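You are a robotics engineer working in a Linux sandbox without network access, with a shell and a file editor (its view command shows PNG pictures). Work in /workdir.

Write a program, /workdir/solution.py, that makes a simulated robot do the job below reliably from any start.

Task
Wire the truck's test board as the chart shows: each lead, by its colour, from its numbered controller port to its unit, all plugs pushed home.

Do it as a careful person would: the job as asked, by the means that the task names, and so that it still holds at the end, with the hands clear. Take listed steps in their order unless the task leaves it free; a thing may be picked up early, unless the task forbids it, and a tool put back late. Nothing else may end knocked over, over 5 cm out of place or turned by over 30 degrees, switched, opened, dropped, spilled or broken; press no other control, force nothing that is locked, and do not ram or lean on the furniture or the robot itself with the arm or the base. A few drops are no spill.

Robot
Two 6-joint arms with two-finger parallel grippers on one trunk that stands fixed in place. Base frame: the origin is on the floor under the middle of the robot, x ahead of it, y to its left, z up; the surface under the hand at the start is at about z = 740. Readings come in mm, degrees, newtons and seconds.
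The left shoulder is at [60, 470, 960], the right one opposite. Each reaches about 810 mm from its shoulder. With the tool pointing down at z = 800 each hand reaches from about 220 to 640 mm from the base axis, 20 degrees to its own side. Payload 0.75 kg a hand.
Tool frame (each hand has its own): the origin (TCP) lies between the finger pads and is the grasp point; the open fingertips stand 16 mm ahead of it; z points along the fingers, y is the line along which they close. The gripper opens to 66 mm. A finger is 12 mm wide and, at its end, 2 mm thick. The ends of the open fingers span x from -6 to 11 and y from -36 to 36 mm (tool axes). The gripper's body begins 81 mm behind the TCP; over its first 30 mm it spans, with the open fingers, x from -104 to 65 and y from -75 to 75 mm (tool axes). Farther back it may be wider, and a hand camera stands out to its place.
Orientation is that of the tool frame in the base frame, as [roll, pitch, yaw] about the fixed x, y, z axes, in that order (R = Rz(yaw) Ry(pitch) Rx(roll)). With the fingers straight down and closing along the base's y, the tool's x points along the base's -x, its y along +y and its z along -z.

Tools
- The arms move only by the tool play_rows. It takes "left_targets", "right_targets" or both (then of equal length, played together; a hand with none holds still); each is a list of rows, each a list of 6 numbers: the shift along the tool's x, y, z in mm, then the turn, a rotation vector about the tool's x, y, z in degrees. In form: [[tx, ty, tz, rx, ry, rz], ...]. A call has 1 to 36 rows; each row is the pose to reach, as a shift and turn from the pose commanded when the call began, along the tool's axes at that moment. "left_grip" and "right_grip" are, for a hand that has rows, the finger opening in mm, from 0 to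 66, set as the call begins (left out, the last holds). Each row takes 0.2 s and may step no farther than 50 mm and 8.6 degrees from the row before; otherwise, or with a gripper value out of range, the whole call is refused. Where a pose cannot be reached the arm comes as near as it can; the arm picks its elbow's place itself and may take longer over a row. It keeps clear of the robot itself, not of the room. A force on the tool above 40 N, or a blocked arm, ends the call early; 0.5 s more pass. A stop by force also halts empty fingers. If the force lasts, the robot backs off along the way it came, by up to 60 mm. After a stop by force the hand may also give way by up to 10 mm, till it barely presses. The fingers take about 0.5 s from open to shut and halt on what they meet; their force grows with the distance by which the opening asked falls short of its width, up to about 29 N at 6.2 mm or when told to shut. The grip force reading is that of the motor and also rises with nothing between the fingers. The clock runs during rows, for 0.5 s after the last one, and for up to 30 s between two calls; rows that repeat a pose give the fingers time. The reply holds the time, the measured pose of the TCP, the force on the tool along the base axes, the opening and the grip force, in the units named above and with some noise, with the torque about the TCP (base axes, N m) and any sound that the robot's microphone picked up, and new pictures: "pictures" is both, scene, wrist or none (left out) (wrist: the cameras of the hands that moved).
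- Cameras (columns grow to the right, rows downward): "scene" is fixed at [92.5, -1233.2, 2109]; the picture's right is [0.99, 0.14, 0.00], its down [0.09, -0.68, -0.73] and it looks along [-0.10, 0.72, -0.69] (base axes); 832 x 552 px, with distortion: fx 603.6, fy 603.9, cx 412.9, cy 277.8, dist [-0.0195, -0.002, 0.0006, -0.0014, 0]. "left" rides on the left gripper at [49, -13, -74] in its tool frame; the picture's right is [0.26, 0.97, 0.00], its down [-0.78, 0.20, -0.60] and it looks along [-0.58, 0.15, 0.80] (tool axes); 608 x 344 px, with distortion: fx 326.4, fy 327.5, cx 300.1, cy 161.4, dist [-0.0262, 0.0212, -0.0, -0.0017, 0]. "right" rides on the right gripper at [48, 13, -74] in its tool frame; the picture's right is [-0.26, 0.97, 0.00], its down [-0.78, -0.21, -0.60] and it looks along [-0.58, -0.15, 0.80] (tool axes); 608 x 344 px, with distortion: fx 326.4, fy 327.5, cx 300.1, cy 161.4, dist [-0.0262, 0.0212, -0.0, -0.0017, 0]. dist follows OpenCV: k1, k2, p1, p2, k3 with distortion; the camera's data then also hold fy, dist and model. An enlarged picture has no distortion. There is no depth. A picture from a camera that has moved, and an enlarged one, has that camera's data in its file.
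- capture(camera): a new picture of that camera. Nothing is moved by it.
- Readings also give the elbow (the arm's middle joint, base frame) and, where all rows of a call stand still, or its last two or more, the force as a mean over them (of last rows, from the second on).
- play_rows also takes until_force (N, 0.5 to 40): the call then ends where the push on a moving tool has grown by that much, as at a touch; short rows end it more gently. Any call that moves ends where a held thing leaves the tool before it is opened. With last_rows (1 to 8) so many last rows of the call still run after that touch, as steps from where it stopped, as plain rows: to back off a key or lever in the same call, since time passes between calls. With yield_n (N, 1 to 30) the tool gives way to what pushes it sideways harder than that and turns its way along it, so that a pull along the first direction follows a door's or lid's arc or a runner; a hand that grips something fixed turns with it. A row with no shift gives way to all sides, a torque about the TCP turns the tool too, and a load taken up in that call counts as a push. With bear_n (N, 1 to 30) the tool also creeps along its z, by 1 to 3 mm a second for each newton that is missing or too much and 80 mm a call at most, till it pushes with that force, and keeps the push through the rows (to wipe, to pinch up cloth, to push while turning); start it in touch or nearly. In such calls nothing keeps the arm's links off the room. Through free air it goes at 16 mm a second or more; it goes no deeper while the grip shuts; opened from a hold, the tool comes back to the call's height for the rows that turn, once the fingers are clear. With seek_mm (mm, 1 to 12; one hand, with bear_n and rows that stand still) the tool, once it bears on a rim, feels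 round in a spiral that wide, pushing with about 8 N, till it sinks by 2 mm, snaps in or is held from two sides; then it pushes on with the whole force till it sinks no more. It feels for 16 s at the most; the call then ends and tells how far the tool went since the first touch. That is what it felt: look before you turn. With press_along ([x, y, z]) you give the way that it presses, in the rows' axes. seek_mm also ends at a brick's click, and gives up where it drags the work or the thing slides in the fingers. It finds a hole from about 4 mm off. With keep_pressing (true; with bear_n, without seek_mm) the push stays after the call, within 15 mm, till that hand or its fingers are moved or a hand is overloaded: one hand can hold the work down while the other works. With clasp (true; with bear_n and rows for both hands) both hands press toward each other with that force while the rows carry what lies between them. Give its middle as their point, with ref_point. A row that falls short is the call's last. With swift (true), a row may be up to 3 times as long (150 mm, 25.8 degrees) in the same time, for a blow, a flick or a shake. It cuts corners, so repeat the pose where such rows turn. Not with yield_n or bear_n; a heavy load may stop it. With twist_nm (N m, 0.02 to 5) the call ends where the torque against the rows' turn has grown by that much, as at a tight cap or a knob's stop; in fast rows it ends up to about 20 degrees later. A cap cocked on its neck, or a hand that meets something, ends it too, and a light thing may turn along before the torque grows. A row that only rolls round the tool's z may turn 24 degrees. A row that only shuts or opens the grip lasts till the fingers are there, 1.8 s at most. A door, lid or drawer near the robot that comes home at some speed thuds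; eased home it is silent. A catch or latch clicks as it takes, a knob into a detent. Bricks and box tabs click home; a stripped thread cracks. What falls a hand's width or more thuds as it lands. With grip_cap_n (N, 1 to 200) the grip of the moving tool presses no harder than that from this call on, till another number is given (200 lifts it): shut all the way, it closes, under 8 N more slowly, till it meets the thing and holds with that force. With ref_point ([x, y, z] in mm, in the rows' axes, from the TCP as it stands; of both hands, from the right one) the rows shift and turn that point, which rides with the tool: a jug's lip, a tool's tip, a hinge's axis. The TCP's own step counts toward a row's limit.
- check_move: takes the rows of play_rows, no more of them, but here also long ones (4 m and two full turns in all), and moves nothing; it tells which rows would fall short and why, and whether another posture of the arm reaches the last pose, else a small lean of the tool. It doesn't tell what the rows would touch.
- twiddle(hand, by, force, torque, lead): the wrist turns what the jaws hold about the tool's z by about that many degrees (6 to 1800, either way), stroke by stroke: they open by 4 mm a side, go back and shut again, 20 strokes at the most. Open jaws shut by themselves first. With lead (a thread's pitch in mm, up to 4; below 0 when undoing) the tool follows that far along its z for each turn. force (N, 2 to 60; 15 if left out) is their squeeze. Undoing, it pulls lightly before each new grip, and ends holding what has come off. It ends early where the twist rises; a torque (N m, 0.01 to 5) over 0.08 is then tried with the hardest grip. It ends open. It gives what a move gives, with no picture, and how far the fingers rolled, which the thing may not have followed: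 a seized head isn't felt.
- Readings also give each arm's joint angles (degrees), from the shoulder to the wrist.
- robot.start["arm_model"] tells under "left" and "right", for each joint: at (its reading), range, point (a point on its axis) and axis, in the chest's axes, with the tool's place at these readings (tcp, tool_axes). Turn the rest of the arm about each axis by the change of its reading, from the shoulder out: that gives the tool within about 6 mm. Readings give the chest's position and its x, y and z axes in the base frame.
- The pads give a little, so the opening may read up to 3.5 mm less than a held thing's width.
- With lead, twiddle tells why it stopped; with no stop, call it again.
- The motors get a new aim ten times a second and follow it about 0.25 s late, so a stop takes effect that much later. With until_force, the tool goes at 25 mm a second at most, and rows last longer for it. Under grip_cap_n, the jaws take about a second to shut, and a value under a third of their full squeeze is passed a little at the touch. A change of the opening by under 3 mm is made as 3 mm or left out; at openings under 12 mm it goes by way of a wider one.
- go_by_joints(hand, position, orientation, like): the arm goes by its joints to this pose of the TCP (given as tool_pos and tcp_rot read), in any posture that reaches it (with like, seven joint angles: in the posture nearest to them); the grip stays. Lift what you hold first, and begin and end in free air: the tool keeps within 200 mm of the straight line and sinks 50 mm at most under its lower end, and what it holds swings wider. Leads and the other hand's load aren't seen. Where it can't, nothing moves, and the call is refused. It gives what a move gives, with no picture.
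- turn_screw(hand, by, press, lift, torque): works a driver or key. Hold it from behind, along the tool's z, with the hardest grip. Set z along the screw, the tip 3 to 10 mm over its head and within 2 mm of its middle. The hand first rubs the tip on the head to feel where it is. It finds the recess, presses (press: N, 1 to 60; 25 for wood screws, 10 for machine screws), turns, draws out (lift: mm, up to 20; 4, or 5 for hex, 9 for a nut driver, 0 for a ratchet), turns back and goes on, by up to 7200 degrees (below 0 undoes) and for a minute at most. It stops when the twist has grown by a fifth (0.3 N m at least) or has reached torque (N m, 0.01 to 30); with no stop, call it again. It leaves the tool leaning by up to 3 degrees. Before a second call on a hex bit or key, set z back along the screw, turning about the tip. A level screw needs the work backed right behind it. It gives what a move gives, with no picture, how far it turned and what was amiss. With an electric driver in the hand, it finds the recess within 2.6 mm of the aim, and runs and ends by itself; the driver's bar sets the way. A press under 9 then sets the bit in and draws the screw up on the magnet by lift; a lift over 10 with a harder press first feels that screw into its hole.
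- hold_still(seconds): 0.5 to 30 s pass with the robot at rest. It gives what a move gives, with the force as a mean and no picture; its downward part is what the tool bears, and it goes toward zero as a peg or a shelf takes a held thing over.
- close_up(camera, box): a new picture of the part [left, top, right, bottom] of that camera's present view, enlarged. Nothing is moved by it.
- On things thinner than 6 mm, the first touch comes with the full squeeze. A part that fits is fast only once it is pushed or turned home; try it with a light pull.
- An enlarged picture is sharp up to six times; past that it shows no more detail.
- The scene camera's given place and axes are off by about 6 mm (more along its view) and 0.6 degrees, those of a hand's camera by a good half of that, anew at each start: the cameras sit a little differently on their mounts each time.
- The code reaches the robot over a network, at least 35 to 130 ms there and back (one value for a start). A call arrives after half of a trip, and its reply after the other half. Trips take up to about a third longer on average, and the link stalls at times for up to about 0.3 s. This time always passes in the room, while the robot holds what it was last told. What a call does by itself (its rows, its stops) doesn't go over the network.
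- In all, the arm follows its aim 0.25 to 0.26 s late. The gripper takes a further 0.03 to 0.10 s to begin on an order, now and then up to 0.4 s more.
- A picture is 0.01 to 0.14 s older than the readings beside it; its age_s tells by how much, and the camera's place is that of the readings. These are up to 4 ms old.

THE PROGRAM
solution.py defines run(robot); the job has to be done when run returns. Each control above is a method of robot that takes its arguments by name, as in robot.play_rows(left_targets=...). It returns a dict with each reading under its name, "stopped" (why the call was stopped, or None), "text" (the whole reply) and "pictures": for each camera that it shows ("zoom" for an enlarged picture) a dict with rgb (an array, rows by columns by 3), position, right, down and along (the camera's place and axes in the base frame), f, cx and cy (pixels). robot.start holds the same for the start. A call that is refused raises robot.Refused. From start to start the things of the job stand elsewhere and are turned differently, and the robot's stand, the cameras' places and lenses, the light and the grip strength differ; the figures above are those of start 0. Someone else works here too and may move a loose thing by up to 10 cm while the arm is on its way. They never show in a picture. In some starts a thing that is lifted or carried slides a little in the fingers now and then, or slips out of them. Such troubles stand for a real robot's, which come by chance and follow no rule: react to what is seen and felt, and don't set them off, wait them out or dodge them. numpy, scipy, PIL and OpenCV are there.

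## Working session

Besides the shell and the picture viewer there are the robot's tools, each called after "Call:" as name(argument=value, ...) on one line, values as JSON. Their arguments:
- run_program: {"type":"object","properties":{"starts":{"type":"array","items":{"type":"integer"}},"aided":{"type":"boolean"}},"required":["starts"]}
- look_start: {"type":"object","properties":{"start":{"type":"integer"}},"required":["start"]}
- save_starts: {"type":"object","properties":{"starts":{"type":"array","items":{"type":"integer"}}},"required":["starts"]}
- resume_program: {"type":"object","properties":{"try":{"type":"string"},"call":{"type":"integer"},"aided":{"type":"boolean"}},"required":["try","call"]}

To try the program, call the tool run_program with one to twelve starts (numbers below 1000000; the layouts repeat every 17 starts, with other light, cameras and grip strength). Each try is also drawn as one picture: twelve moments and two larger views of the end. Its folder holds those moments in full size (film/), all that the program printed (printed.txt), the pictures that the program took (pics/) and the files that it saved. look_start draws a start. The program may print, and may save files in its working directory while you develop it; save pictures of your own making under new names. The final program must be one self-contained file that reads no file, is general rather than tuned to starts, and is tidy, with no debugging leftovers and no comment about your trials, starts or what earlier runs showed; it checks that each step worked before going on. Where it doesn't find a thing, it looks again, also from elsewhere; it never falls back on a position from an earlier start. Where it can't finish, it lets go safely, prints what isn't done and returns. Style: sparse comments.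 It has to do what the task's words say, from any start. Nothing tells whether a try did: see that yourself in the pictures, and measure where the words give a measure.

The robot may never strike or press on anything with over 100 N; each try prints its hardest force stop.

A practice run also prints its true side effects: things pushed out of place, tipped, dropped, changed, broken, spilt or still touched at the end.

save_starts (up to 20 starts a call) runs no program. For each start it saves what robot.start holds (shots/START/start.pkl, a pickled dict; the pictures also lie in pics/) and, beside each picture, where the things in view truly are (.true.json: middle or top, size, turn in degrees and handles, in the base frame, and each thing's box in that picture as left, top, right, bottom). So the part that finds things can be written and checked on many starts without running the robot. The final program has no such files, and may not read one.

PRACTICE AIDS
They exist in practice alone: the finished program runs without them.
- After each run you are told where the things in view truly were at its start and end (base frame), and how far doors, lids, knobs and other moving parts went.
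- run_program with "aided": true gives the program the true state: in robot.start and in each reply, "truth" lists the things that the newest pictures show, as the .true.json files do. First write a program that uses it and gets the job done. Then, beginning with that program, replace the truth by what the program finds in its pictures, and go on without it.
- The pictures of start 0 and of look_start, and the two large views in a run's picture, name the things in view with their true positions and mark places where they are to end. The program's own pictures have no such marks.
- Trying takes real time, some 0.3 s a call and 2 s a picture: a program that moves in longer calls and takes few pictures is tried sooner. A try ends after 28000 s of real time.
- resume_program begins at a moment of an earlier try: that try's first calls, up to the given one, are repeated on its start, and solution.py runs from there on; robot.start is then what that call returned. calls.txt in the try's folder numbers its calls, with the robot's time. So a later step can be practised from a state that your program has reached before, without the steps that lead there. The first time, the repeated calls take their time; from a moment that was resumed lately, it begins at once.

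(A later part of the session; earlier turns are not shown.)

View /workdir/v/a.png

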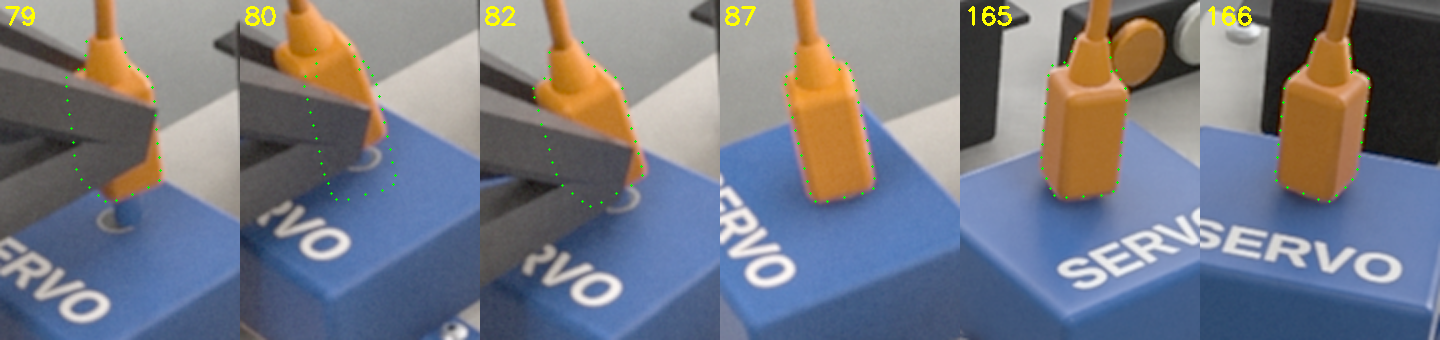

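```bash
cd /workdir && wc -l p*.py && cat p1.py p2.py p3.py
```

```text
  162 p1.py
  183 p2.py
  248 p3.py
  192 p4.py
  245 p5.py
  561 p6.py
    9 plot.py
 1600 total
"""Wires the truck's test board as its chart shows.

One hand takes a plug off the table and stands it over its socket, the other hand's camera
lines it up, and the plug is pushed home. Units: mm, degrees, newtons.
"""
import copy
import itertools
from collections import namedtuple

import cv2
import numpy as np
from numpy.linalg import inv, norm

# ---------------------------------------------------------------- geometry

UP = np.array([0., 0., 1.])


def turn(vector):
    return cv2.Rodrigues(np.radians(np.asarray(vector, float)))[0]


def turn_of(rotation):
    return np.degrees(cv2.Rodrigues(np.ascontiguousarray(rotation))[0].ravel())


def frame(position=(0, 0, 0), rotation=np.eye(3)):
    pose = np.eye(4)
    pose[:3, :3], pose[:3, 3] = rotation, position
    return pose


def flat(x, y, z, yaw):
    return frame((x, y, z), turn((0, 0, yaw)))


def nudge(x):
    return frame(x[:3], turn(x[3:]))


def shifted(pose, shift):
    return frame(shift) @ pose


def difference(a, b):
    """Shift and turn from pose a to pose b, along the axes of a."""
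    return np.r_[(b[:3, 3] - a[:3, 3]) @ a[:3, :3], turn_of(a[:3, :3].T @ b[:3, :3])]


def place(pose, points):
    return np.asarray(points) @ pose[:3, :3].T + pose[:3, 3]


def heading(vector):
    return np.degrees(np.arctan2(vector[1], vector[0]))


def levelled(pose):
    return flat(*pose[:3, 3], heading(pose[:, 0]))


def wrap(angle):
    return (angle + 180) % 360 - 180


def pointing(azimuth, tilt):
    """Tool axes with the fingers tilted from straight down toward an azimuth."""
    return turn((0, 0, azimuth)) @ turn((0, -tilt, 0)) @ np.diag([-1., 1., -1.])


def estimate(residuals, sigma, start=None, rounds=5, outlier=1.):
    """Robust least squares with a zero-mean prior. Gives the estimate and its covariance."""
    prior = 1 / np.square(sigma, dtype=float)
    x = np.zeros(len(prior)) if start is None else start
    for _ in range(rounds):
        r = residuals(x)
        slope = np.column_stack([(residuals(x + d) - r) / .02 for d in np.eye(len(x)) * .02])
        weighted = slope.T / (1 + (r / outlier) ** 2)
        covariance = inv(weighted @ slope + np.diag(prior))
        x = x - covariance @ (weighted @ r + prior * x)
    return x, covariance


# ---------------------------------------------------------------- shapes of the things

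Solid = namedtuple('Solid', 'points colour')


def block(low, high, bevel=0.):
    middle, half = np.add(low, high) / 2, np.subtract(high, low) / 2
    return np.array([middle + np.array(sign) * (half - bevel + bevel * axis)
                     for sign in itertools.product((-1, 1), repeat=3) for axis in np.eye(3)])


def bounds(points, margin=0):
    return points.min(0) - margin, points.max(0) + margin


def box_distance(points, boxes):
    """Distance of each point from the nearest of some boxes, given as pairs of corners."""
    low, high = np.transpose(boxes, (1, 0, 2))
    beyond = np.maximum(low - points[:, None], points[:, None] - high)
    return (norm(np.maximum(beyond, 0), axis=2) + np.minimum(beyond.max(2), 0)).min(1)


def lathe(*rings):
    angles = np.radians(np.arange(0, 360, 20))
    return np.array([(x, r * np.cos(a), r * np.sin(a)) for x, r in rings for a in angles])


LEAD_COLOURS = ('red', 'orange', 'yellow', 'blue')
HUES = {'red': (-18, 12, .5), 'orange': (14, 39, .63), 'yellow': (42, 68, .48),
        'green': (100, 170, .3), 'blue': (200, 238, .45), 'purple': (245, 300, .28)}

# Board frame: x away from the robot, y to its left, z up from the table.
UNITS = {'blue': 215, 'green': 130, 'red': -130, 'purple': -215}
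SOCKETS = {**{port: np.array([-20, 90 - 36 * port, 36.1]) for port in (1, 2, 3, 4)},
           **{colour: np.array([-30, y, 34.1]) for colour, y in UNITS.items()}}
BOARD = [Solid(block((-56.5, -74.7, 12.3), (1.7, 74.7, 36.1), 1), 'dark'),
         Solid(block((23.8, -36.6, 12.3), (56.7, 36.6, 30.4), 1), 'green'),
         Solid(block((16.6, -237.2, 12.3), (60.4, -192.7, 35.1), 1), 'dark'),
         *(Solid(block((-59.4, y - 25.4, 12.3), (-15.1, y + 25.4, 34.1), 1), colour)
           for colour, y in UNITS.items())]
PLATE = ((-75, -260, 0), (75, 260, 12.3))
SUPPORTS = [bounds(solid.points) for solid in BOARD] + [PLATE]
RING_RADIUS = 3.7
BACK_ROW = ((8, -250, 0), (70, 250, 60))
CHART_ROOM = ((150, -600, 0), (500, 600, 280))

# Plug frame: origin in the middle of the body, x along the pin, which is 10 mm long.
BODY = block((-11, -5.85, -5.85), (11, 5.85, 5.85), 1.1)
BOOT = lathe((-11, 4.1), (-19, 2.7))
LEAD_LENGTH = 375


def plug_shape(colour):
    return [Solid(BODY, colour), Solid(BOOT, colour)]


def held(slant, lean=0, swivel=0):
    """Pose in the tool frame of a plug taken with the fingers slanted toward its pin."""
    axes = turn((0, -slant, 0)) @ turn((180 + lean, 0, 0)) @ turn((0, 0, swivel))
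    return frame((5, 0, 13), axes)


def upright(socket, azimuth):
    """Pose on the board of a plug that was pushed home by a hand pointing along an azimuth."""
    axes = np.array([[0., 0., -1.], [0., -1., 0.], [-1., 0., 0.]])
    return frame(SOCKETS[socket] + 11 * UP, turn((0, 0, azimuth)) @ axes)


# A finger's cross-sections in the tool frame: z, x from and to, y from and to beyond the gap.
FINGER = np.array([(16, -.7, 9.2, 0, 1.8), (-22.4, -14.15, 17, 3.65, 18.4), (-54, -25, 33, 6, 24)])
PALM = block((-32, -60, -130), (45, 60, -54))


def finger(side, gap, levels=FINGER[:, 0]):
    sections = [[np.interp(-z, -FINGER[:, 0], column) for column in FINGER.T] for z in levels]
    return np.array([(x, side * (gap / 2 + y), z) for z, x0, x1, y0, y1 in sections
                     for x in (x0, (x0 + x1) / 2, x1) for y in (y0, y1)])


# ---------------------------------------------------------------- pictures

Fit = namedtuple('Fit', 'x pose covariance support count')


class View:
    """An undistorted picture with the pose of its camera."""

    def __init__(self, picture):
        self.rgb, self.f = picture['rgb'], picture['f']
        self.centre = np.array([picture['cx'], picture['cy']])
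        axes = np.column_stack([picture['right'], picture['down'], picture['along']])
        self.pose = frame(picture['position'], turn(turn_of(axes)))
        if np.any(picture.get('dist', 0)):
            ideal = np.array([[self.f, 0, picture['cx']], [0, self.f, picture['cy']], [0, 0, 1]])
            lens = ideal.copy()
            lens[1, 1] = picture['fy']
            self.rgb = cv2.undistort(self.rgb, lens, np.array(picture['dist']), None, ideal)
        soft = cv2.GaussianBlur(self.rgb.astype(np.float32), (0, 0), .8)
        self.tone = np.sqrt(soft + 4)
        hue, strength, light = cv2.split(cv2.cvtColor(soft / 255, cv2.COLOR_RGB2HSV))
        self.masks = {name: ((hue - low) % 360 < high - low) & (strength > least) & (light > .1)
                      for name, (low, high, least) in HUES.items()}
        self.masks['dark'] = (light < .5) & ((strength < .4) | (light < .15))
        self.size = np.array(hue.shape[::-1])
        self.blockers, self.silhouette = [], False
        self.veil = np.zeros(hue.shape, bool)  # pixels of things that may hide what is looked for

    @property
    def eye(self):
        return self.pose[:3, 3]

    def displace(self, motion):
        self.pose = motion @ self.pose
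        self.blockers = [place(motion, points) for points in self.blockers]

    def depth(self, points):
        return (points - self.eye) @ self.pose[:3, 2]

    def pixel(self, points):
        local = (points - self.eye) @ self.pose[:3, :3]
        return local[..., :2] / np.maximum(local[..., 2:], 1) * self.f + self.centre

    def on_level(self, pixel, z):
        """Where the ray through a pixel meets a level plane, or None."""
        ray = self.pose[:3, :3] @ np.r_[(pixel - self.centre) / self.f, 1]
        return self.eye + ray * (z - self.eye[2]) / ray[2] if ray[2] < -.15 else None

    def inside(self, pixels, margin=0):
        return np.all((pixels >= margin) & (pixels <= self.size - 1 - margin), axis=-1)

    @staticmethod
    def sample(image, pixels):
        grid = pixels.reshape(-1, pixels.shape[-2], 2).astype(np.float32)
        values = cv2.remap(image.astype(np.float32), grid, None, cv2.INTER_LINEAR,
                           borderMode=cv2.BORDER_REPLICATE)
        return values.reshape(pixels.shape[:-1] + image.shape[2:])

    def paint(self, shapes):
        """Numbers each pixel by the last of these convex shapes that covers it."""
        canvas = np.zeros(self.size[::-1], np.uint8)
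        for number, points in enumerate(shapes, 1):
            if self.depth(points).min() > 5:
                hull = cv2.convexHull((self.pixel(points) * 8).round().astype(np.int32))
                cv2.fillConvexPoly(canvas, hull, number, shift=3)
        return canvas

    def outline(self, solids, pose, step):
        """Points on the solids' visible silhouettes, with their outward normals and colours."""
        solids = sorted(solids, key=lambda s: -norm(place(pose, s.points.mean(0)) - self.eye))
        shapes = [place(pose, s.points) for s in solids]
        canvas = np.where(self.veil, 255, self.paint(shapes + self.blockers))
        points, normals, colours = [], [], []
        for number, (solid, shape) in enumerate(zip(solids, shapes), 1):
            if self.depth(shape).min() <= 5:
                continue
            pixels = self.pixel(shape)
            hull = cv2.convexHull(pixels.astype(np.float32), returnPoints=False).ravel()
            for a, b in zip(hull, np.roll(hull, -1)):
                edge = pixels[b] - pixels[a]
                count = int(norm(shape[b] - shape[a]) / step + .5)
                if count == 0 or norm(edge) < 2:
                    continue
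                normal = np.array([edge[1], -edge[0]]) / norm(edge)
                part = (np.arange(count)[:, None] + .5) / count
                line = solid.points[a] + part * (solid.points[b] - solid.points[a])
                at = self.pixel(place(pose, line))
                line, at = line[self.inside(at, 5)], at[self.inside(at, 5)]
                within, beyond = ((at + d * normal).round().astype(int) for d in (-1.5, 2.5))
                seen = ((canvas[within[:, 1], within[:, 0]] == number)
                        & (canvas[beyond[:, 1], beyond[:, 0]] < (1 if self.silhouette else number)))
                points += list(line[seen])
                normals += [normal] * seen.sum()
                colours += [solid.colour] * seen.sum()
        return np.reshape(points, (-1, 3)), np.reshape(normals, (-1, 2)), colours

    def edge_strength(self, pixels, normals, colours):
        """How much each of the pixels (a row for each normal) looks like the rim of its colour."""
        across = normals[:, None]
        step = self.sample(self.tone, pixels + across) - self.sample(self.tone, pixels - across)
        strength = np.minimum(norm(step, axis=-1), 6 + norm(step, axis=-1) / 10)
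        for colour in set(colours):
            rows = np.array([c == colour for c in colours])
            mask, at, out = self.masks[colour], pixels[rows], 2.5 * across[rows]
            spill = self.sample(mask, at + out) * (1 if self.silhouette else .5)
            strength[rows] *= self.sample(mask, at - out) * (1 - spill)
        return strength * self.inside(pixels, 3) * (1 - self.sample(self.veil, pixels + 2 * across))

    def find_edges(self, pixels, normals, colours, reach):
        offsets = np.arange(-reach - .5, reach + .75, .5)
        lines = pixels[:, None] + offsets[:, None] * normals[:, None]
        strength = self.edge_strength(lines, normals, colours)
        best = (strength * (1 - .4 * (offsets / reach) ** 2))[:, 1:-1].argmax(1) + 1
        before, peak, after = (strength[np.arange(len(best)), best + k] for k in (-1, 0, 1))
        fine = np.clip((before - after) / np.minimum(before - 2 * peak + after, -1e-6), -2, 2)
        return pixels + (offsets[best] + fine / 4)[:, None] * normals, peak > .7

    def find_ring(self, pose, socket):
        """The pixel of a socket's light ring, looked for near its expected place."""
        spot = place(pose, socket)
        steps = np.arange(-11, 11.1, .25)
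        patch = np.stack(np.meshgrid(steps, steps, [0.], indexing='ij'), -1)[:, :, 0]
        pixels = self.pixel(place(pose, socket + patch))
        if not self.inside(pixels).all() or self.f * (self.eye - spot)[2] < .4 * self.depth(spot) ** 2:
            return None
        radius = norm(patch, axis=-1)[20:-20, 20:-20]
        ring = np.exp(-.5 * ((radius - RING_RADIUS) / .55) ** 2).astype(np.float32)
        score = cv2.matchTemplate(self.sample(self.rgb.min(2), pixels), ring, cv2.TM_CCOEFF_NORMED)
        score = cv2.resize(score, None, fx=5, fy=5, interpolation=cv2.INTER_CUBIC)
        shift = (np.array(np.unravel_index(score.argmax(), score.shape)) - 2) / 20 - 5
        return self.pixel(place(pose, socket + np.r_[shift, 0])) if score.max() > .55 else None

    def best_shift(self, solids, pose, step, reach):
        """The picture shift, up to reach pixels, that lays the solids' outline best on edges."""
        points, normals, colours = self.outline(solids, pose, step)
        if len(points) == 0:
            return np.zeros(2)
        steps = np.arange(-reach, reach + .1, 1.5)
        shifts = np.stack(np.meshgrid(steps, steps), -1).reshape(-1, 2)
        pixels = self.pixel(place(pose, points))[:, None] + shifts
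        score = np.minimum(self.edge_strength(pixels, normals, colours), 2.5).sum(0)
        return shifts[(score * (1 - .15 * (norm(shifts, axis=1) / reach) ** 2)).argmax()]

    def fit(self, solids, where, sigma, step, reaches, search=0, rings=()):
        """Finds the x that lays the solids, at the pose where(x), on the picture's edges."""
        x = np.zeros(len(sigma))
        shift = self.best_shift(solids, where(x), step, search) if search else 0
        for reach in reaches:
            pose = where(x)
            points, normals, colours = self.outline(solids, pose, step)
            if len(points) < 12:
                return Fit(x, pose, None, 0., 0)
            edges, found = self.find_edges(self.pixel(place(pose, points)) + shift,
                                           normals, colours, reach)
            marks = [(ring, self.find_ring(pose, ring)) for ring in rings if reach < 8]
            marks = [mark for mark in marks if mark[1] is not None]
            shift = 0

            def residuals(x):
                pose = where(x)
                off = ((self.pixel(place(pose, points)) - edges) * normals).sum(1)[found]
                return np.concatenate([off] + [self.pixel(place(pose, ring)) - at
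                                               for ring, at in marks for _ in range(6)])

            x, covariance = estimate(residuals, sigma, x, outlier=max(.8, reach / 3))
        tolerance = 1 + .3 * self.f / self.depth(place(pose, points)).mean()
        count = int((np.abs(residuals(x)[:found.sum()]) < tolerance).sum())
        return Fit(x, where(x), covariance, count / len(points), count)

    def about_camera(self, pose):
        return lambda x: self.pose @ nudge(x) @ inv(self.pose) @ pose

    def blobs(self, mask, least_area):
        _, _, stats, centres = cv2.connectedComponentsWithStats(mask.astype(np.uint8))
        order = np.argsort(-stats[1:, 4]) + 1
        return [(centres[i], stats[i]) for i in order if stats[i, 4] >= least_area]


def opened(mask, size):
    kernel = cv2.getStructuringElement(cv2.MORPH_ELLIPSE, (int(size) | 1,) * 2)
    return cv2.morphologyEx(mask.astype(np.uint8), cv2.MORPH_OPEN, kernel) > 0


# ---------------------------------------------------------------- the arms

UPPER_ARM, FOREARM, HAND, ELBOW_BEND = 305.85, 300., 199.7, 11.23
LIMITS = np.array([(-175, 175), (-104, 70), (2, 178), (-175, 175), (10, 126), (-175, 175)], float)
TOOL_AXES = np.array([[0., 0., 1.], [0., 1., 0.], [-1., 0., 0.]])
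STIFFNESS = np.array([2, 3.7, 5, 2, 2.5, .4])  # N m per degree


class Link:
    """The robot, with its latest readings."""

    def __init__(self, robot):
        self.robot, self.readings = robot, robot.start

    def call(self, tool, **arguments):
        try:
            reply = getattr(self.robot, tool)(**arguments)
        except self.robot.Refused as refusal:
            return {'stopped': 'refused', 'text': str(refusal)}
        if 'left_tool_pos' in reply:
            self.readings = reply
        return reply


class Arm:
    """One arm. Joint angles q are true ones: the motors' readings plus calibrated offsets."""

    def __init__(self, link, name):
        self.link, self.name, self.side = link, name, 1 if name == 'left' else -1
        self.shoulder = np.array([60., 470. * self.side, 960.])
        axes = np.column_stack([(.2562 * self.side, .9666, 0), (-.7758, .2057 * self.side, -.5965),
                                (-.5766, .1528 * self.side, .8026)])
        self.given_mount = frame((48.65, -13 * self.side, -73.3 + .6 * self.side), turn(turn_of(axes)))
        self.mount, self.offsets = self.given_mount, np.zeros(6)
        self.lag = np.array([[.15, 0, .7, .22, .15, .18], [-.16, -.35, -.03, -.12, -.25, -.18]])
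        self.command = self.q

    def chain(self, q):
        """Elbow, wrist and tool pose."""
        base = turn((0, 0, -self.side * q[0]))
        elbow = self.shoulder + base @ turn((0, q[1] + ELBOW_BEND, 0))[:, 2] * UPPER_ARM
        forearm = base @ turn((0, q[1] + q[2] - 90, 0))
        wrist = elbow + forearm[:, 0] * FOREARM
        axes = (forearm @ turn((-self.side * q[3], 0, 0)) @ turn((0, q[4], 0))
                @ turn((-self.side * q[5], 0, 0)) @ TOOL_AXES)
        return elbow, wrist, frame(wrist + axes[:, 2] * HAND, axes)

    def forward(self, q):
        return self.chain(q)[2]

    def inverse(self, pose):
        wrist = pose[:3, 3] - pose[:3, 2] * HAND - self.shoulder
        span = np.clip(norm(wrist), 50, UPPER_ARM + FOREARM - .1)

        def corner(a, b, opposite):
            return np.degrees(np.arccos((a * a + b * b - opposite ** 2) / (2 * a * b)))

        lift = heading((wrist[2], norm(wrist[:2]))) - corner(UPPER_ARM, span, FOREARM)
        bend = 180 - corner(UPPER_ARM, FOREARM, span)
        forearm = turn((0, 0, heading(wrist))) @ turn((0, lift + bend - 90, 0))
        m = forearm.T @ pose[:3, :3] @ TOOL_AXES.T
        return np.array([-self.side * heading(wrist), lift - ELBOW_BEND, bend + ELBOW_BEND,
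                         -self.side * heading((-m[2, 0], m[1, 0])),
                         heading((m[0, 0], norm(m[1:, 0]))),
                         -self.side * heading((m[0, 2], m[0, 1]))])

    def strain(self, q):
        """A cost that grows toward the joints' limits and toward a stretched arm."""
        read = q - self.offsets
        room = np.minimum(read - LIMITS[:, 0], LIMITS[:, 1] - read)
        room[2] = min(room[2], (q[2] - ELBOW_BEND - 18) / 2)
        if room.min() < 1.5:
            return np.inf
        return 3 * np.sum(np.maximum(0, 1 - room / 16) ** 2) + 6 * (room.min() < 4)

    def spheres(self, q, gap):
        """Rows of x, y, z and radius that cover the arm; those of the fingers have no radius."""
        elbow, wrist, pose = self.chain(q)
        tips = np.vstack([finger(side, gap, (16, 9, 2, -6, -14, -22, -32, -43, -54, -68))
                          for side in (1, -1)])
        body = np.array([(55, -13 * self.side, -81, 16), (-90, 0, -112, 33), (-50, 0, -135, 22),
                         *((0, y, -95, 25) for y in range(-60, 61, 20)),
                         *((0, 0, z, 35) for z in (-130, -165, -200))], float)
        links = np.vstack([np.linspace(wrist, elbow, 7)[1:], np.linspace(elbow, self.shoulder, 6)[1:]])
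        return np.vstack([np.c_[place(pose, tips), np.zeros(len(tips))],
                          np.c_[place(pose, body[:, :3]), body[:, 3]],
                          np.c_[links, np.full(len(links), 38)]])

    def lags(self, q):
        """Where each joint comes to rest beyond its command, after moving down or up its range."""
        reach = norm((place(self.forward(q), (0, 0, -150)) - self.shoulder)[:2]) / 1000
        return self.lag + np.outer((5.7, 1.3), np.eye(6)[1]) * reach

    def at_ease(self):
        """The command under which the arm stays where it is without pressing."""
        return self.q - self.offsets - self.lags(self.q).mean(0)

    def reading(self, name):
        return self.link.readings[f'{self.name}_{name}']

    @property
    def q(self):
        roll, pitch, yaw = self.reading('tcp_rot')
        axes = turn((0, 0, yaw)) @ turn((0, pitch, 0)) @ turn((roll, 0, 0))
        fine = self.inverse(frame(self.reading('tool_pos'), axes))
        rough = np.delete(self.reading('joint angles'), 2)
        return (fine if np.abs(fine - rough).max() < .5 else rough) + self.offsets

    @property
    def pose(self):
        return self.forward(self.q)

    @property
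    def gap(self):
        return self.reading('finger_gap')

    @property
    def holding(self):
        """Whether the fingers stand as they do on a plug's body."""
        return 8.5 < self.gap < 13.5

    def fingers(self):
        return [place(self.pose, finger(side, self.gap)) for side in (1, -1)]

    def view(self, target=None, zoom=1):
        """A picture from the hand's camera; with a zoom, of the part around a target."""
        if zoom > 1:
            whole = self.link.robot.start['pictures'][self.name]
            size = np.array(whole['rgb'].shape[1::-1])
            local = place(inv(self.pose @ self.mount), target)
            middle = local[:2] / local[2] * whole['f'] + (whole['cx'], whole['cy'])
            corner = np.clip(middle - size / zoom / 2, 0, size - size / zoom)
            box = np.r_[corner, corner + size / zoom].tolist()
            view = View(self.link.call('close_up', camera=self.name, box=box)['pictures']['zoom'])
        else:
            view = View(self.link.call('capture', camera=self.name)['pictures'][self.name])
        view.tool, view.gap = self.pose, self.gap
        given = self.forward(self.q - self.offsets) @ self.given_mount
        view.pose = view.tool @ self.mount @ inv(given) @ view.pose
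        view.blockers = self.fingers()
        return view

    def aimed(self, target, azimuth, tilt, distance):
        """Joint angles at which the camera looks at a target."""
        axes = pointing(azimuth, tilt)
        return self.inverse(frame(target - axes @ place(self.mount, (0, 0, distance)), axes))

    def line(self, start, pose):
        """Joint angles along a straight line of the tool, or None where it can't be followed."""
        first = self.forward(start)
        step = difference(first, pose)
        count = 1 + int(max(norm(step[:3]) / 8, norm(step[3:]) / 3))
        path = np.array([start] + [self.inverse(first @ nudge(step * (i + 1) / count))
                                   for i in range(count)])
        jumps = np.abs(np.diff(path, axis=0)).max() > 30
        return None if jumps or self.strain(path[-1]) == np.inf else path

    def swing(self, start, end, rise=0):
        """A path on which the wrist joints turn evenly while the tool keeps near a straight line."""
        a, b = self.forward(start)[:3, 3], self.forward(end)[:3, 3]
        path = np.linspace(start, end, 17)
        for q, t in zip(path[1:-1], np.linspace(0, 1, 17)[1:-1]):
            goal = a + (b - a) * t + UP * rise * min(1, 1.5 * np.sin(np.pi * t))
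            q[:3] += estimate(lambda x: self.forward(q + np.r_[x, 0, 0, 0])[:3, 3] - goal,
                              [.5] * 3, rounds=2, outlier=1e4)[0]
        return path

    def play(self, commands, grip=None):
        """Plays commanded joint angles as rows. Gives the last reply."""
        for first in range(0, len(commands), 36):
            origin = self.forward(self.command)
            batch = commands[first:first + 36]
            rows = [difference(origin, self.forward(c)).tolist() for c in batch]
            grips = {} if grip is None else {f'{self.name}_grip': grip}
            reply = self.link.call('play_rows', **{f'{self.name}_targets': rows}, **grips)
            self.command = batch[-1]
            if self.fell_short(reply):
                self.command = self.at_ease()
                self.anchor()
                break
        return reply

    @staticmethod
    def fell_short(reply):
        return bool(reply['stopped']) or 'out of reach' in reply['text']

    def follow(self, path, grip=None, pace=22, learn=True):
        """Follows a path of joint angles, leading each joint by its lag. True if it arrived."""
        poses = [self.forward(q) for q in path]
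        steps = np.array([difference(a, b) for a, b in zip(poses, poses[1:])])
        effort = np.r_[0, np.cumsum(np.max([norm(steps[:, :3], axis=1) / pace,
                                            norm(steps[:, 3:], axis=1) / 5,
                                            np.abs(np.diff(path, axis=0)).max(1) / 7], axis=0) + 1e-6)]
        marks = np.linspace(0, effort[-1], int(effort[-1]) + 2)
        marks = np.insert(marks, -1, marks[-1] - marks[1] / 4)
        path = np.column_stack([np.interp(marks, effort, joint) for joint in np.transpose(path)])
        lag, commands = path[0] - self.offsets - self.command, []
        moving = np.ptp(path, axis=0) > (.04, .04, .04, .2, .2, .4)
        for before, q in zip(path, path[1:]):
            wanted = np.where(q > before, *self.lags(q)[::-1])
            lag = np.where(moving & (np.abs(q - before) > .002), np.clip(wanted, lag - 1.4, lag + 1.4), lag)
            commands.append(q - self.offsets - lag)
        reply = self.play(commands + commands[-1:], grip)
        error = self.q - path[-1]
        if learn and not self.fell_short(reply):
            for joint in np.flatnonzero((lag == wanted) & (np.abs(error) < 1)):
                rising = int(path[-1, joint] > path[-2, joint])
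                self.lag[rising, joint] += error[joint] * (.5 if joint < 3 else .2)
        return not reply['stopped'] and np.abs(error).max() < 5

    def move(self, pose, grip=None, pace=22, learn=True):
        path = self.line(self.q, pose)
        return path is not None and self.follow(path, grip, pace, learn)

    def lift(self, height, pace=8):
        goal = shifted(self.pose, height * UP)
        for _ in range(2):
            if self.pose[2, 3] < goal[2, 3] - 3:
                self.move(goal, pace=pace)

    def grip(self, gap):
        return self.play([self.command] * 4, gap)

    def press(self, poses, force):
        """Goes through some poses with a downward push, led by each joint's give under that push."""
        q = self.q
        lever = np.array([self.forward(q + d)[2, 3] - self.pose[2, 3] for d in np.eye(6)]) / np.radians(1000)
        lag = np.where(lever < 0, *self.lags(q)[::-1])
        lag = np.where(np.abs(lever) > .03, lag, q - self.offsets - self.command)
        commands = [self.inverse(pose) - self.offsets - lag - lever * force / STIFFNESS for pose in poses]
        return self.play([*np.linspace(self.command, commands[0], 4)[1:-1], *commands, *commands[-1:] * 2])

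    def relax(self):
        self.play(np.linspace(self.command, self.at_ease(), 4)[1:])

    def anchor(self):
        """Commands the present place outright, so that later rows start from a known pose."""
        command = self.at_ease()
        pose = self.forward(command)
        angles = [heading((pose[2, 2], pose[2, 1])), -np.degrees(np.arcsin(pose[2, 0])),
                  heading(pose[:2, 0])]
        reply = self.link.call('go_by_joints', hand=self.name, position=pose[:3, 3].tolist(),
                               orientation=[float(a) for a in angles],
                               like=np.insert(command, 2, 0).tolist())
        if reply['stopped'] != 'refused':
            self.command = command
```

```bash
cd /workdir && cat p4.py p5.py
```

```text
# ---------------------------------------------------------------- finding things in a picture

Plug = namedtuple('Plug', 'colour pose score')


def fit_fingers(pairs, mount):
    """The camera's shift and turn on its mount, from pairs of views in which only the fingers differ."""
    change = np.mean([norm(wide.tone - narrow.tone, axis=2) for wide, narrow in pairs], axis=0)
    view = copy.copy(pairs[0][0])
    view.pose, view.blockers, view.silhouette = np.eye(4), [], True
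    view.tone = 3 * np.log(change[..., None] + 1)
    view.masks = {'moved': opened(change > 1.5 * np.percentile(change, 20) + .4, 5)}
    gaps = np.mean([(wide.gap, narrow.gap) for wide, narrow in pairs], axis=0)
    tips = [Solid(finger(side, gap, FINGER[:2, 0]), 'moved') for side in (1, -1) for gap in gaps]
    fits = [view.fit(tips, lambda x: inv(mount @ nudge(x + (0, 0, z, 0, 0, 0))),
                     (3, 3, 6, .4, .4, .4), 1.5, (12, 7, 4, 3), search=24)
            for z in (-10, -3, 3, 10)]
    best = max(fits, key=lambda fit: fit.count)
    return best._replace(x=difference(mount, inv(best.pose)))


def fit_board(view, guess, spread, free, search=21):
    return view.fit(BOARD, view.about_camera(guess), np.array([3, 3, 4, .6, .6, .6]) * spread, 3,
                    (12, 7, 5, 3, 3), search=search, rings=[SOCKETS[socket] for socket in free])


def board_guesses(view, level):
    """Poses of the board that would explain two or more coloured patches as its units."""
    patches = []
    for colour in UNITS:
        patches.append([None])
        for centre, stats in view.blobs(opened(view.masks[colour], view.f / 50), 150)[:5]:
            spot = view.on_level(centre, level + 26)
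            if spot is not None and 700 < stats[4] * (view.depth(spot) / view.f) ** 2 < 6000:
                patches[-1].append((centre, spot))
    guesses = []
    for choice in itertools.product(*patches):
        pairs = [((-36, y, 26), *patch) for y, patch in zip(UNITS.values(), choice) if patch]
        if len(pairs) < 2:
            continue
        model, pixels, spots = map(np.array, zip(*pairs))
        yaw = wrap(heading(spots[0] - spots[-1]) - 90)
        if abs(yaw) > 45 or abs(norm(spots[0] - spots[-1]) / norm(model[0] - model[-1]) - 1) > .3:
            continue
        rough = flat(*(spots.mean(0) - turn((0, 0, yaw)) @ model.mean(0)), yaw)

        def where(x):
            return view.about_camera(rough @ flat(x[0], x[1], 0, x[2]))(x[3:])

        def misses(x):
            return (view.pixel(place(where(x), model)) - pixels).ravel() / 3

        x, _ = estimate(misses, (200, 200, 30, 8, 8, 8, 3, 3, 3), outlier=100)
        guesses.append((np.sum(misses(x) ** 2) + np.sum((x[6:] / 3) ** 2) - 10 * len(pairs), where(x)))
    return [pose for _, pose in sorted(guesses, key=lambda guess: guess[0])[:4]]


def find_board(view, level, guess=None, free=SOCKETS):
    def good(fit):
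        return fit.support > .5 and fit.count > 50

    if guess is not None:
        fit = fit_board(view, guess, 2, free)
        if good(fit):
            return fit
    fits = [fit_board(view, pose, 4, free) for pose in board_guesses(view, level)]
    return max(filter(good, fits), key=lambda fit: fit.count, default=None)


def plug_score(view, colour, pose):
    """How well a plug and the start of its cable at this pose match the colour in a picture."""
    middle = view.pixel(pose[:3, 3])
    scale = view.f / view.depth(pose[:3, 3])
    low = np.maximum(middle - 45 * scale, 0).astype(int)
    mask = view.masks[colour][low[1]:int(middle[1] + 45 * scale), low[0]:int(middle[0] + 45 * scale)]

    def share(*shapes, without=0):
        canvas = np.zeros(mask.shape, np.uint8)
        for points in shapes:
            corners = (view.pixel(place(pose, points)) - low) * 8
            cv2.fillConvexPoly(canvas, cv2.convexHull(corners.astype(np.int32)), 1, shift=3)
        canvas &= np.uint8(1) - without
        return canvas, (mask & (canvas > 0)).sum() / max(canvas.sum(), 1)

    body, filled = share(BODY, BOOT)
    _, spilt = share(block((-22, -12, -6), (24, 12, 6)), without=body)
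    _, cable = share(block((-32, -7, -4), (-21, 7, 2)), without=body)
    return filled - 2 * spilt + min(cable, .15) - .15


def resting_spot(view, pixel, board):
    """Where a plug that shows at a pixel would lie, on the table or on the board; None if nowhere."""
    top, foot = (view.on_level(pixel, board[2, 3] + height) for height in (44, 6))
    if foot is None:
        return None
    ray = place(inv(board), np.linspace(top, foot, 39))
    spot = ray[np.r_[box_distance(ray[:-1], SUPPORTS) < 5.5, True].argmax()]
    return place(board, spot) if spot[0] < 130 else None


def fit_plug(view, colour, rough, spread, step, reaches, search=0):
    """A plug's pose; the spread tells how far off it may be along the base's axes and about its own."""
    def where(x):
        return shifted(rough @ frame(rotation=turn(x[3:])), x[:3])

    return view.fit(plug_shape(colour), where, spread, step, reaches, search)


def find_plugs(view, colour, board, hidden):
    """The loose plugs of a colour, leaving out the pixels of some shapes."""
    mask = view.masks[colour] & (view.paint(hidden + view.blockers) == 0)
    width = cv2.distanceTransform(mask.astype(np.uint8), cv2.DIST_L2, 5)
    rows, columns = np.nonzero((width == cv2.dilate(width, np.ones((11, 11)))) & (width > 2.5))
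    plugs, taken = [], []
    for row, column in sorted(zip(rows, columns), key=lambda at: -width[at])[:60]:
        spot = resting_spot(view, np.array([column, row]), board)
        if spot is None or any(norm(spot - other) < 12 for other in taken):
            continue
        scale = view.f / view.depth(spot)
        if not 4.2 < width[row, column] / scale < 11.5:
            continue
        taken.append(spot)
        perched = spot[2] > board[2, 3] + 7
        rough = max((flat(*spot, yaw) @ nudge((0, 0, 0, 0, pitch, 0)) @ frame((along, 0, 0))
                     for yaw in range(0, 360, 15) for along in (-3, 2, 7)
                     for pitch in ((0, 25, 50, -25) if perched else (0,))),
                    key=lambda pose: plug_score(view, colour, pose))
        spread = (6, 6, 5, 15, 12, 12) if perched else (5, 5, 1, .1, .1, 12)
        pose = fit_plug(view, colour, rough, spread, 1.5, (max(3, 4 * scale), max(3, 2 * scale), 2)).pose
        score = plug_score(view, colour, pose)
        if score > .5 and view.inside(view.pixel(place(pose, BODY)), 2).all():
            plugs.append(Plug(colour, pose, score - .15 * perched))
    return plugs


def cable_mask(view, colour, hidden, depth):
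    """Pixels of a lead's colour, without the patches that are too wide for a lead at some depth."""
    mask = view.masks[colour] & (view.paint(hidden + view.blockers) == 0)
    return mask & ~opened(view.masks[colour], 18 * view.f / depth)


def cable_points(view, colour, level, hidden):
    """Places on a level surface that show a lead's colour."""
    mask = cable_mask(view, colour, hidden, view.eye[2] - level)
    pixels = np.argwhere(mask[::2, ::2])[:, ::-1] * 2
    spots = [view.on_level(pixel, level + 2) for pixel in pixels]
    return np.reshape([spot for spot in spots if spot is not None], (-1, 3))


def find_crossings(view, hidden):
    """Pairs of colours (upper, lower) where one lead cuts the picture of another in two."""
    free = view.paint(hidden + view.blockers) == 0
    pieces = {}
    for colour in LEAD_COLOURS:
        _, labels, stats, _ = cv2.connectedComponentsWithStats(opened(view.masks[colour] & free, 3).astype(np.uint8))
        pieces[colour] = labels * (stats[:, 4] > 150)[labels]
    crossings = []
    for upper, lower in itertools.permutations(LEAD_COLOURS, 2):
        for label in np.unique(pieces[upper])[1:]:
            near = cv2.dilate((pieces[upper] == label).astype(np.uint8), np.ones((11, 11))) > 0
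            if np.count_nonzero(np.unique(pieces[lower][near])) > 1:
                crossings.append((upper, lower))
    return crossings


def read_chart(view, board):
    """{lead colour: (port, unit colour)} from the chart's rows, or None where it isn't plain."""
    across, up = np.meshgrid(np.arange(350., -350, -1), np.arange(380., -80, -1))
    pixels = view.pixel(place(board, np.dstack([170 + .4 * up, across, up])))
    seen = view.inside(pixels) & (view.sample(view.paint(view.blockers), pixels) == 0)
    masks = {colour: (view.sample(view.masks[colour], pixels) > .5) & seen for colour in HUES}
    solid = {colour: opened(~opened(~masks[colour], 27), 19) for colour in UNITS}
    choices = [[(colour, centre, stats) for centre, stats in view.blobs(solid[colour], 700)[:3]]
               for colour in UNITS]
    for tiles in itertools.product(*choices):
        tiles = sorted(tiles, key=lambda tile: tile[1][1])
        steps = np.diff([centre for _, centre, _ in tiles], axis=0)
        if np.abs(steps - steps.mean(0)).max() > 18 or not 25 < steps[:, 1].mean() < 80:
            continue
        wiring = {}
        for port, (unit, (_, row), stats) in enumerate(tiles, 1):
            half = steps[:, 1].mean() * .42
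            band = np.s_[int(row - half):int(row + half), max(0, stats[0] - 45):max(0, stats[0] - 5)]
            lengths = {colour: masks[colour][band].any(0).sum() for colour in LEAD_COLOURS}
            lead = max(lengths, key=lengths.get)
            if lengths[lead] > 25 and sum(lengths.values()) < 1.4 * lengths[lead]:
                wiring[lead] = (port, unit)
        if len(wiring) == len(LEAD_COLOURS):
            return wiring
    return None


# ---------------------------------------------------------------- the bench: what stands where

Sighting = namedtuple('Sighting', 'arm read camera whiten')
STAND = ((-200, -600, 0), (178, 600, 860))


def whitening(covariance, floor):
    return np.linalg.cholesky(inv(covariance + np.diag(np.square(floor)))).T


def stand_room(spheres):
    """Distance of some spheres from the robot's stand."""
    return (box_distance(spheres[:, :3], [STAND]) - spheres[:, 3]).min()


def coincide(plug, other):
    return plug.colour == other.colour and norm((plug.pose - other.pose)[:3, 3]) < 15


class Bench:
    """Keeps the places of the board and the plugs, and moves the hands about to look at them."""

    def __init__(self, robot):
        self.link = Link(robot)
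        self.arms = [Arm(self.link, 'left'), Arm(self.link, 'right')]
        self.board, self.level = None, 740.
        self.seated = {}  # socket: Plug, its pose in the board frame
        self.loose, self.missed, self.cables, self.crossings = [], [], {}, []

    def other(self, arm):
        return self.arms[arm is self.arms[0]]

    def boxes(self):
        """What stands on and behind the board, in its frame."""
        plugs = [bounds(place(plug.pose, np.vstack([BODY, BOOT]))) for plug in self.seated.values()]
        return SUPPORTS + plugs + [BACK_ROW, CHART_ROOM]

    def arm_room(self, arm, spheres):
        """Distance of an arm's spheres from the other arm and from the trunk."""
        other = self.other(arm)
        theirs = other.spheres(other.q, other.gap)
        apart = norm(spheres[:, None, :3] - theirs[:, :3], axis=2) - spheres[:, 3:] - theirs[:, 3]
        return min(apart.min(), (norm(spheres[:, :2], axis=1) - spheres[:, 3]).min() - 110)

    def board_room(self, spheres):
        local = place(inv(self.board), spheres[:, :3])
        return (box_distance(local, self.boxes()) - spheres[:, 3]).min()

    def air_room(self, arm, q):
        """How far an arm keeps out of the space that the leads, the chart and the other arm need."""
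        spheres = arm.spheres(q, arm.gap)
        room = min((spheres[:, 2] - spheres[:, 3]).min() - self.level - 130,
                   self.arm_room(arm, spheres) - 35)
        if self.board is not None:
            arches = ((-120, -260, 0), (60, 260, 170 if self.seated else 90))
            local = place(inv(self.board), spheres[:, :3])
            room = min(room, (box_distance(local, [arches, CHART_ROOM]) - spheres[:, 3]).min())
        return room

    def travel(self, arm, q, grip=None):
        """Takes an empty hand through free air. True if it arrived."""
        least = min(0, self.air_room(arm, arm.q), self.air_room(arm, q)) - 5
        for rise in (None, 0, 60, 120):
            path = np.linspace(arm.q, q, 17) if rise is None else arm.swing(arm.q, q, rise)
            if all(self.air_room(arm, step) > least and arm.strain(step) < np.inf for step in path[1:]):
                return arm.follow(path, grip, pace=28)
        return False

    def park(self, arm):
        q = arm.inverse(frame((320, 450 * arm.side, self.level + 290), pointing(0, 10)))
        if np.abs(q - arm.q).max() > 5:
            if not self.travel(arm, q, 66):
                arm.move(shifted(arm.pose, (-30, 60 * arm.side, 40)))
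                self.travel(arm, q, 66)
            arm.anchor()

    def face(self, arm, target, azimuth, tilt, distance, cost=lambda q: 0):
        """Turns the camera to a target, from as near the wished direction as the arm can."""
        options = []
        for a, t, d in itertools.product((0, -1, 1, -2, 2), (0, -1, 1, 2, 3), (0, -1, 1, 2, 3)):
            q = arm.aimed(target, azimuth + 15 * a, tilt + 10 * t, distance + 50 * d)
            if arm.strain(q) < np.inf:
                options.append(((abs(a) + abs(t) + abs(d)) / 2 + arm.strain(q) + cost(q), q))
        options.sort(key=lambda option: option[0])
        clear = (q for _, q in options if self.air_room(arm, q) > 0)
        return any(self.travel(arm, q, 66) for q in itertools.islice(clear, 8))

    def on_board(self, *point):
        return place(self.board, point)

    def free_sockets(self):
        return [socket for socket in SOCKETS if socket not in self.seated]

    def calibrate(self):
        """Finds the board, and from its pictures the joints' offsets and the cameras' mounts."""
        self.board, sightings, fingers = None, [], {}
        pairs = {arm: [] for arm in self.arms}

        def sight(arm):
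            view, read = arm.view(), arm.q - arm.offsets
            arm.grip(34)
            pairs[arm].append((view, arm.view()))
            fit = fit_fingers(pairs[arm], arm.given_mount)
            if fit.count > 90:
                fingers[arm] = fit
            known = any(sighting.arm is arm for sighting in sightings)
            fit = find_board(view, self.level, self.board if known else None, self.free_sockets())
            if fit:
                sightings.append(Sighting(arm, read, inv(fit.pose) @ view.pose,
                                          whitening(4 * fit.covariance, [.6] * 3 + [.12] * 3)))
                self.adjust(sightings, fingers)
            return fit

        for arm in self.arms:
            self.park(self.other(arm))
            s = arm.side
            for x, y in ((520, 0), (520, 200 * s), (380, 0), (520, -200 * s), (640, 100 * s)):
                if self.face(arm, (x, y, self.level), -60 * s, 10, 470) and sight(arm):
                    break
            if self.board is None:
                continue
            for y, azimuth, tilt, distance in ((40, -70, 10, 330), (110, -90, -25, 330), (60, -10, 30, 280),
                                               (150, 0, 0, 280), (110, 90, -25, 330)):
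                if self.face(arm, self.on_board(-30, y * s, 30), azimuth * s, tilt, distance):
                    sight(arm)
        if any(sum(sighting.arm is arm for sighting in sightings) < 3 for arm in self.arms):
            return False
        return len(fingers) == 2 and self.adjust(sightings, fingers) < 3

    def adjust(self, sightings, fingers):
        """Fits both arms and the board to all sightings. Gives the worst sighting's misfit."""
        first = sightings[0]
        seen = first.arm.forward(first.read) @ first.arm.given_mount @ inv(first.camera)
        rough = flat(seen[0, 3], seen[1, 3], 740, heading(seen[:, 0]))

        def residuals(x):
            board, own = rough @ flat(*x[24:]), dict(zip(self.arms, x[:24].reshape(2, 12)))
            misses = [whiten @ difference(board @ camera, arm.forward(read + own[arm][:6])
                                          @ arm.given_mount @ nudge(own[arm][6:]))
                      for arm, read, camera, whiten in sightings]
            return np.concatenate(misses + [whitening(4 * fit.covariance, [.1] * 3 + [.02] * 3)
                                            @ (own[arm][6:] - fit.x) for arm, fit in fingers.items()])

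        sigma = [1.5, 1.5, 1.5, 3, 3, 4, 3, 3, 6, .4, .4, .4] * 2 + [100, 100, 2, 20]
        x, _ = estimate(residuals, sigma, rounds=3, outlier=1e4)
        x, _ = estimate(residuals, sigma, x, rounds=3, outlier=3)
        for arm, own in zip(self.arms, x[:24].reshape(2, 12)):
            arm.offsets, arm.mount = own[:6], arm.given_mount @ nudge(own[6:])
        self.board = rough @ flat(*x[24:])
        self.level = self.board[2, 3]
        return np.sqrt(np.mean(residuals(x).reshape(-1, 6) ** 2, axis=1)).max()

    def read_chart(self):
        """The wiring on which two pictures of the chart agree."""
        readings = []
        for distance, y in itertools.product((520, 440), (-70, 0, -140, -210, 70, -280, 140)):
            for arm in reversed(self.arms):
                self.park(self.other(arm))
                if self.face(arm, self.on_board(230, y, 150), -15 * arm.side, 35, distance):
                    wiring = read_chart(arm.view(), self.board)
                    if wiring and wiring in readings:
                        return wiring
                    readings.append(wiring)
        return None

    def track_board(self, view):
        """Finds the board in a picture and takes over its place if it has moved."""
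        fit = find_board(view, self.level, self.board, self.free_sockets())
        if fit and fit.count > 90:
            near = place(inv(self.board), view.on_level(view.centre, self.level + 30))
            near = np.clip(near, (-50, -220, 30), (0, 220, 30))
            if norm((place(fit.pose, near) - place(self.board, near))[:2]) > 6:
                self.board = shifted(levelled(fit.pose), (self.level - fit.pose[2, 3]) * UP)
        return fit

    def hidden(self):
        return [place(self.board, block(*box)) for box in self.boxes()]

    def perched(self, plug):
        return plug.pose[2, 3] > self.level + 12

    def alike(self, colour):
        """Shapes around the things on the board that have a lead's colour."""
        boxes = [bounds(solid.points, 3) for solid in BOARD if solid.colour == colour]
        boxes += [bounds(place(plug.pose, BODY), 4)
                  for plug in self.seated.values() if plug.colour == colour]
        boxes += [BACK_ROW] * (colour in ('red', 'orange'))
        return [place(self.board, block(*box)) for box in boxes]

    def plugs_in(self, view, colour):
        return find_plugs(view, colour, self.board, self.alike(colour))

    def other_leads(self, view, colour):
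        """Pixels of the leads that have another colour."""
        masks = [view.masks[other] & (view.paint(self.alike(other)) == 0)
                 for other in LEAD_COLOURS if other != colour]
        return ~opened(~opened(np.any(masks, axis=0), 5), 3)

    def survey(self, wanted, side=1):
        """Looks for loose plugs, first from one side, until the wanted number of each colour is found."""
        found, self.crossings = [], []
        self.cables = {colour: np.zeros((0, 3)) for colour in LEAD_COLOURS}
        piled = sum(count > 0 for count in wanted.values()) > 1
        back = self.board[0, 3]
        middle = (back + 180) / 2
        looks = [[(middle, 40, -90, -15, 380), (middle, 230, 90, -25, 400)],
                 [(middle + 130, 280, 90, -25, 380), (middle - 60, 140, -90, -25, 300)],
                 [(back - 90, 40, 0, -10, 300), (back - 90, 190, 0, -10, 300), (back, 120, -45, -15, 330)],
                 [(middle + 60, 120, 0, -10, 300), (middle, 450, 90, -20, 380)]]
        for group, arm in itertools.product(looks, self.arms[::side]):
            self.park(self.other(arm))
            for look in group:
                x, y, azimuth, tilt, distance = look
                if not self.face(arm, (x, y * arm.side, self.level), azimuth * arm.side, tilt, distance):
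                    continue
                views = [arm.view()]
                self.track_board(views[0])
                if piled and look == looks[0][0]:
                    views += [arm.view((x, along * arm.side, self.level), 2.5) for along in (150, 50, -50)]
                    self.crossings += [c for view in views[1:] for c in find_crossings(view, self.hidden())]
                for view, colour in itertools.product(views, [c for c in LEAD_COLOURS if self.lacks(c)]):
                    found += self.plugs_in(view, colour)
                    self.cables[colour] = np.vstack(
                        [self.cables[colour], cable_points(view, colour, self.level, self.hidden())])
                self.loose = self.likeliest(found)
                if all(sum(plug.colour == colour for plug in self.loose) >= count
                       for colour, count in wanted.items()) and (not piled or arm.side != side):
                    return

    def lacks(self, colour):
        """How many of a lead's plugs are still loose."""
        return 2 - sum(plug.colour == colour for plug in self.seated.values())

    def likeliest(self, found):
        """Of the plugs seen, the best ones that the leads can account for."""
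        loose = []
        for plug in sorted(found, key=lambda plug: -plug.score):
            ends = [self.board @ other.pose for other in self.seated.values() if other.colour == plug.colour]
            ends += [other.pose for other in loose if other.colour == plug.colour]
            if (len(ends) < 2 and all(20 < norm((end - plug.pose)[:3, 3]) < LEAD_LENGTH for end in ends)
                    and sum(coincide(plug, other) for other in self.missed) < 3):
                loose.append(plug._replace(pose=levelled(plug.pose)))
        return loose
```

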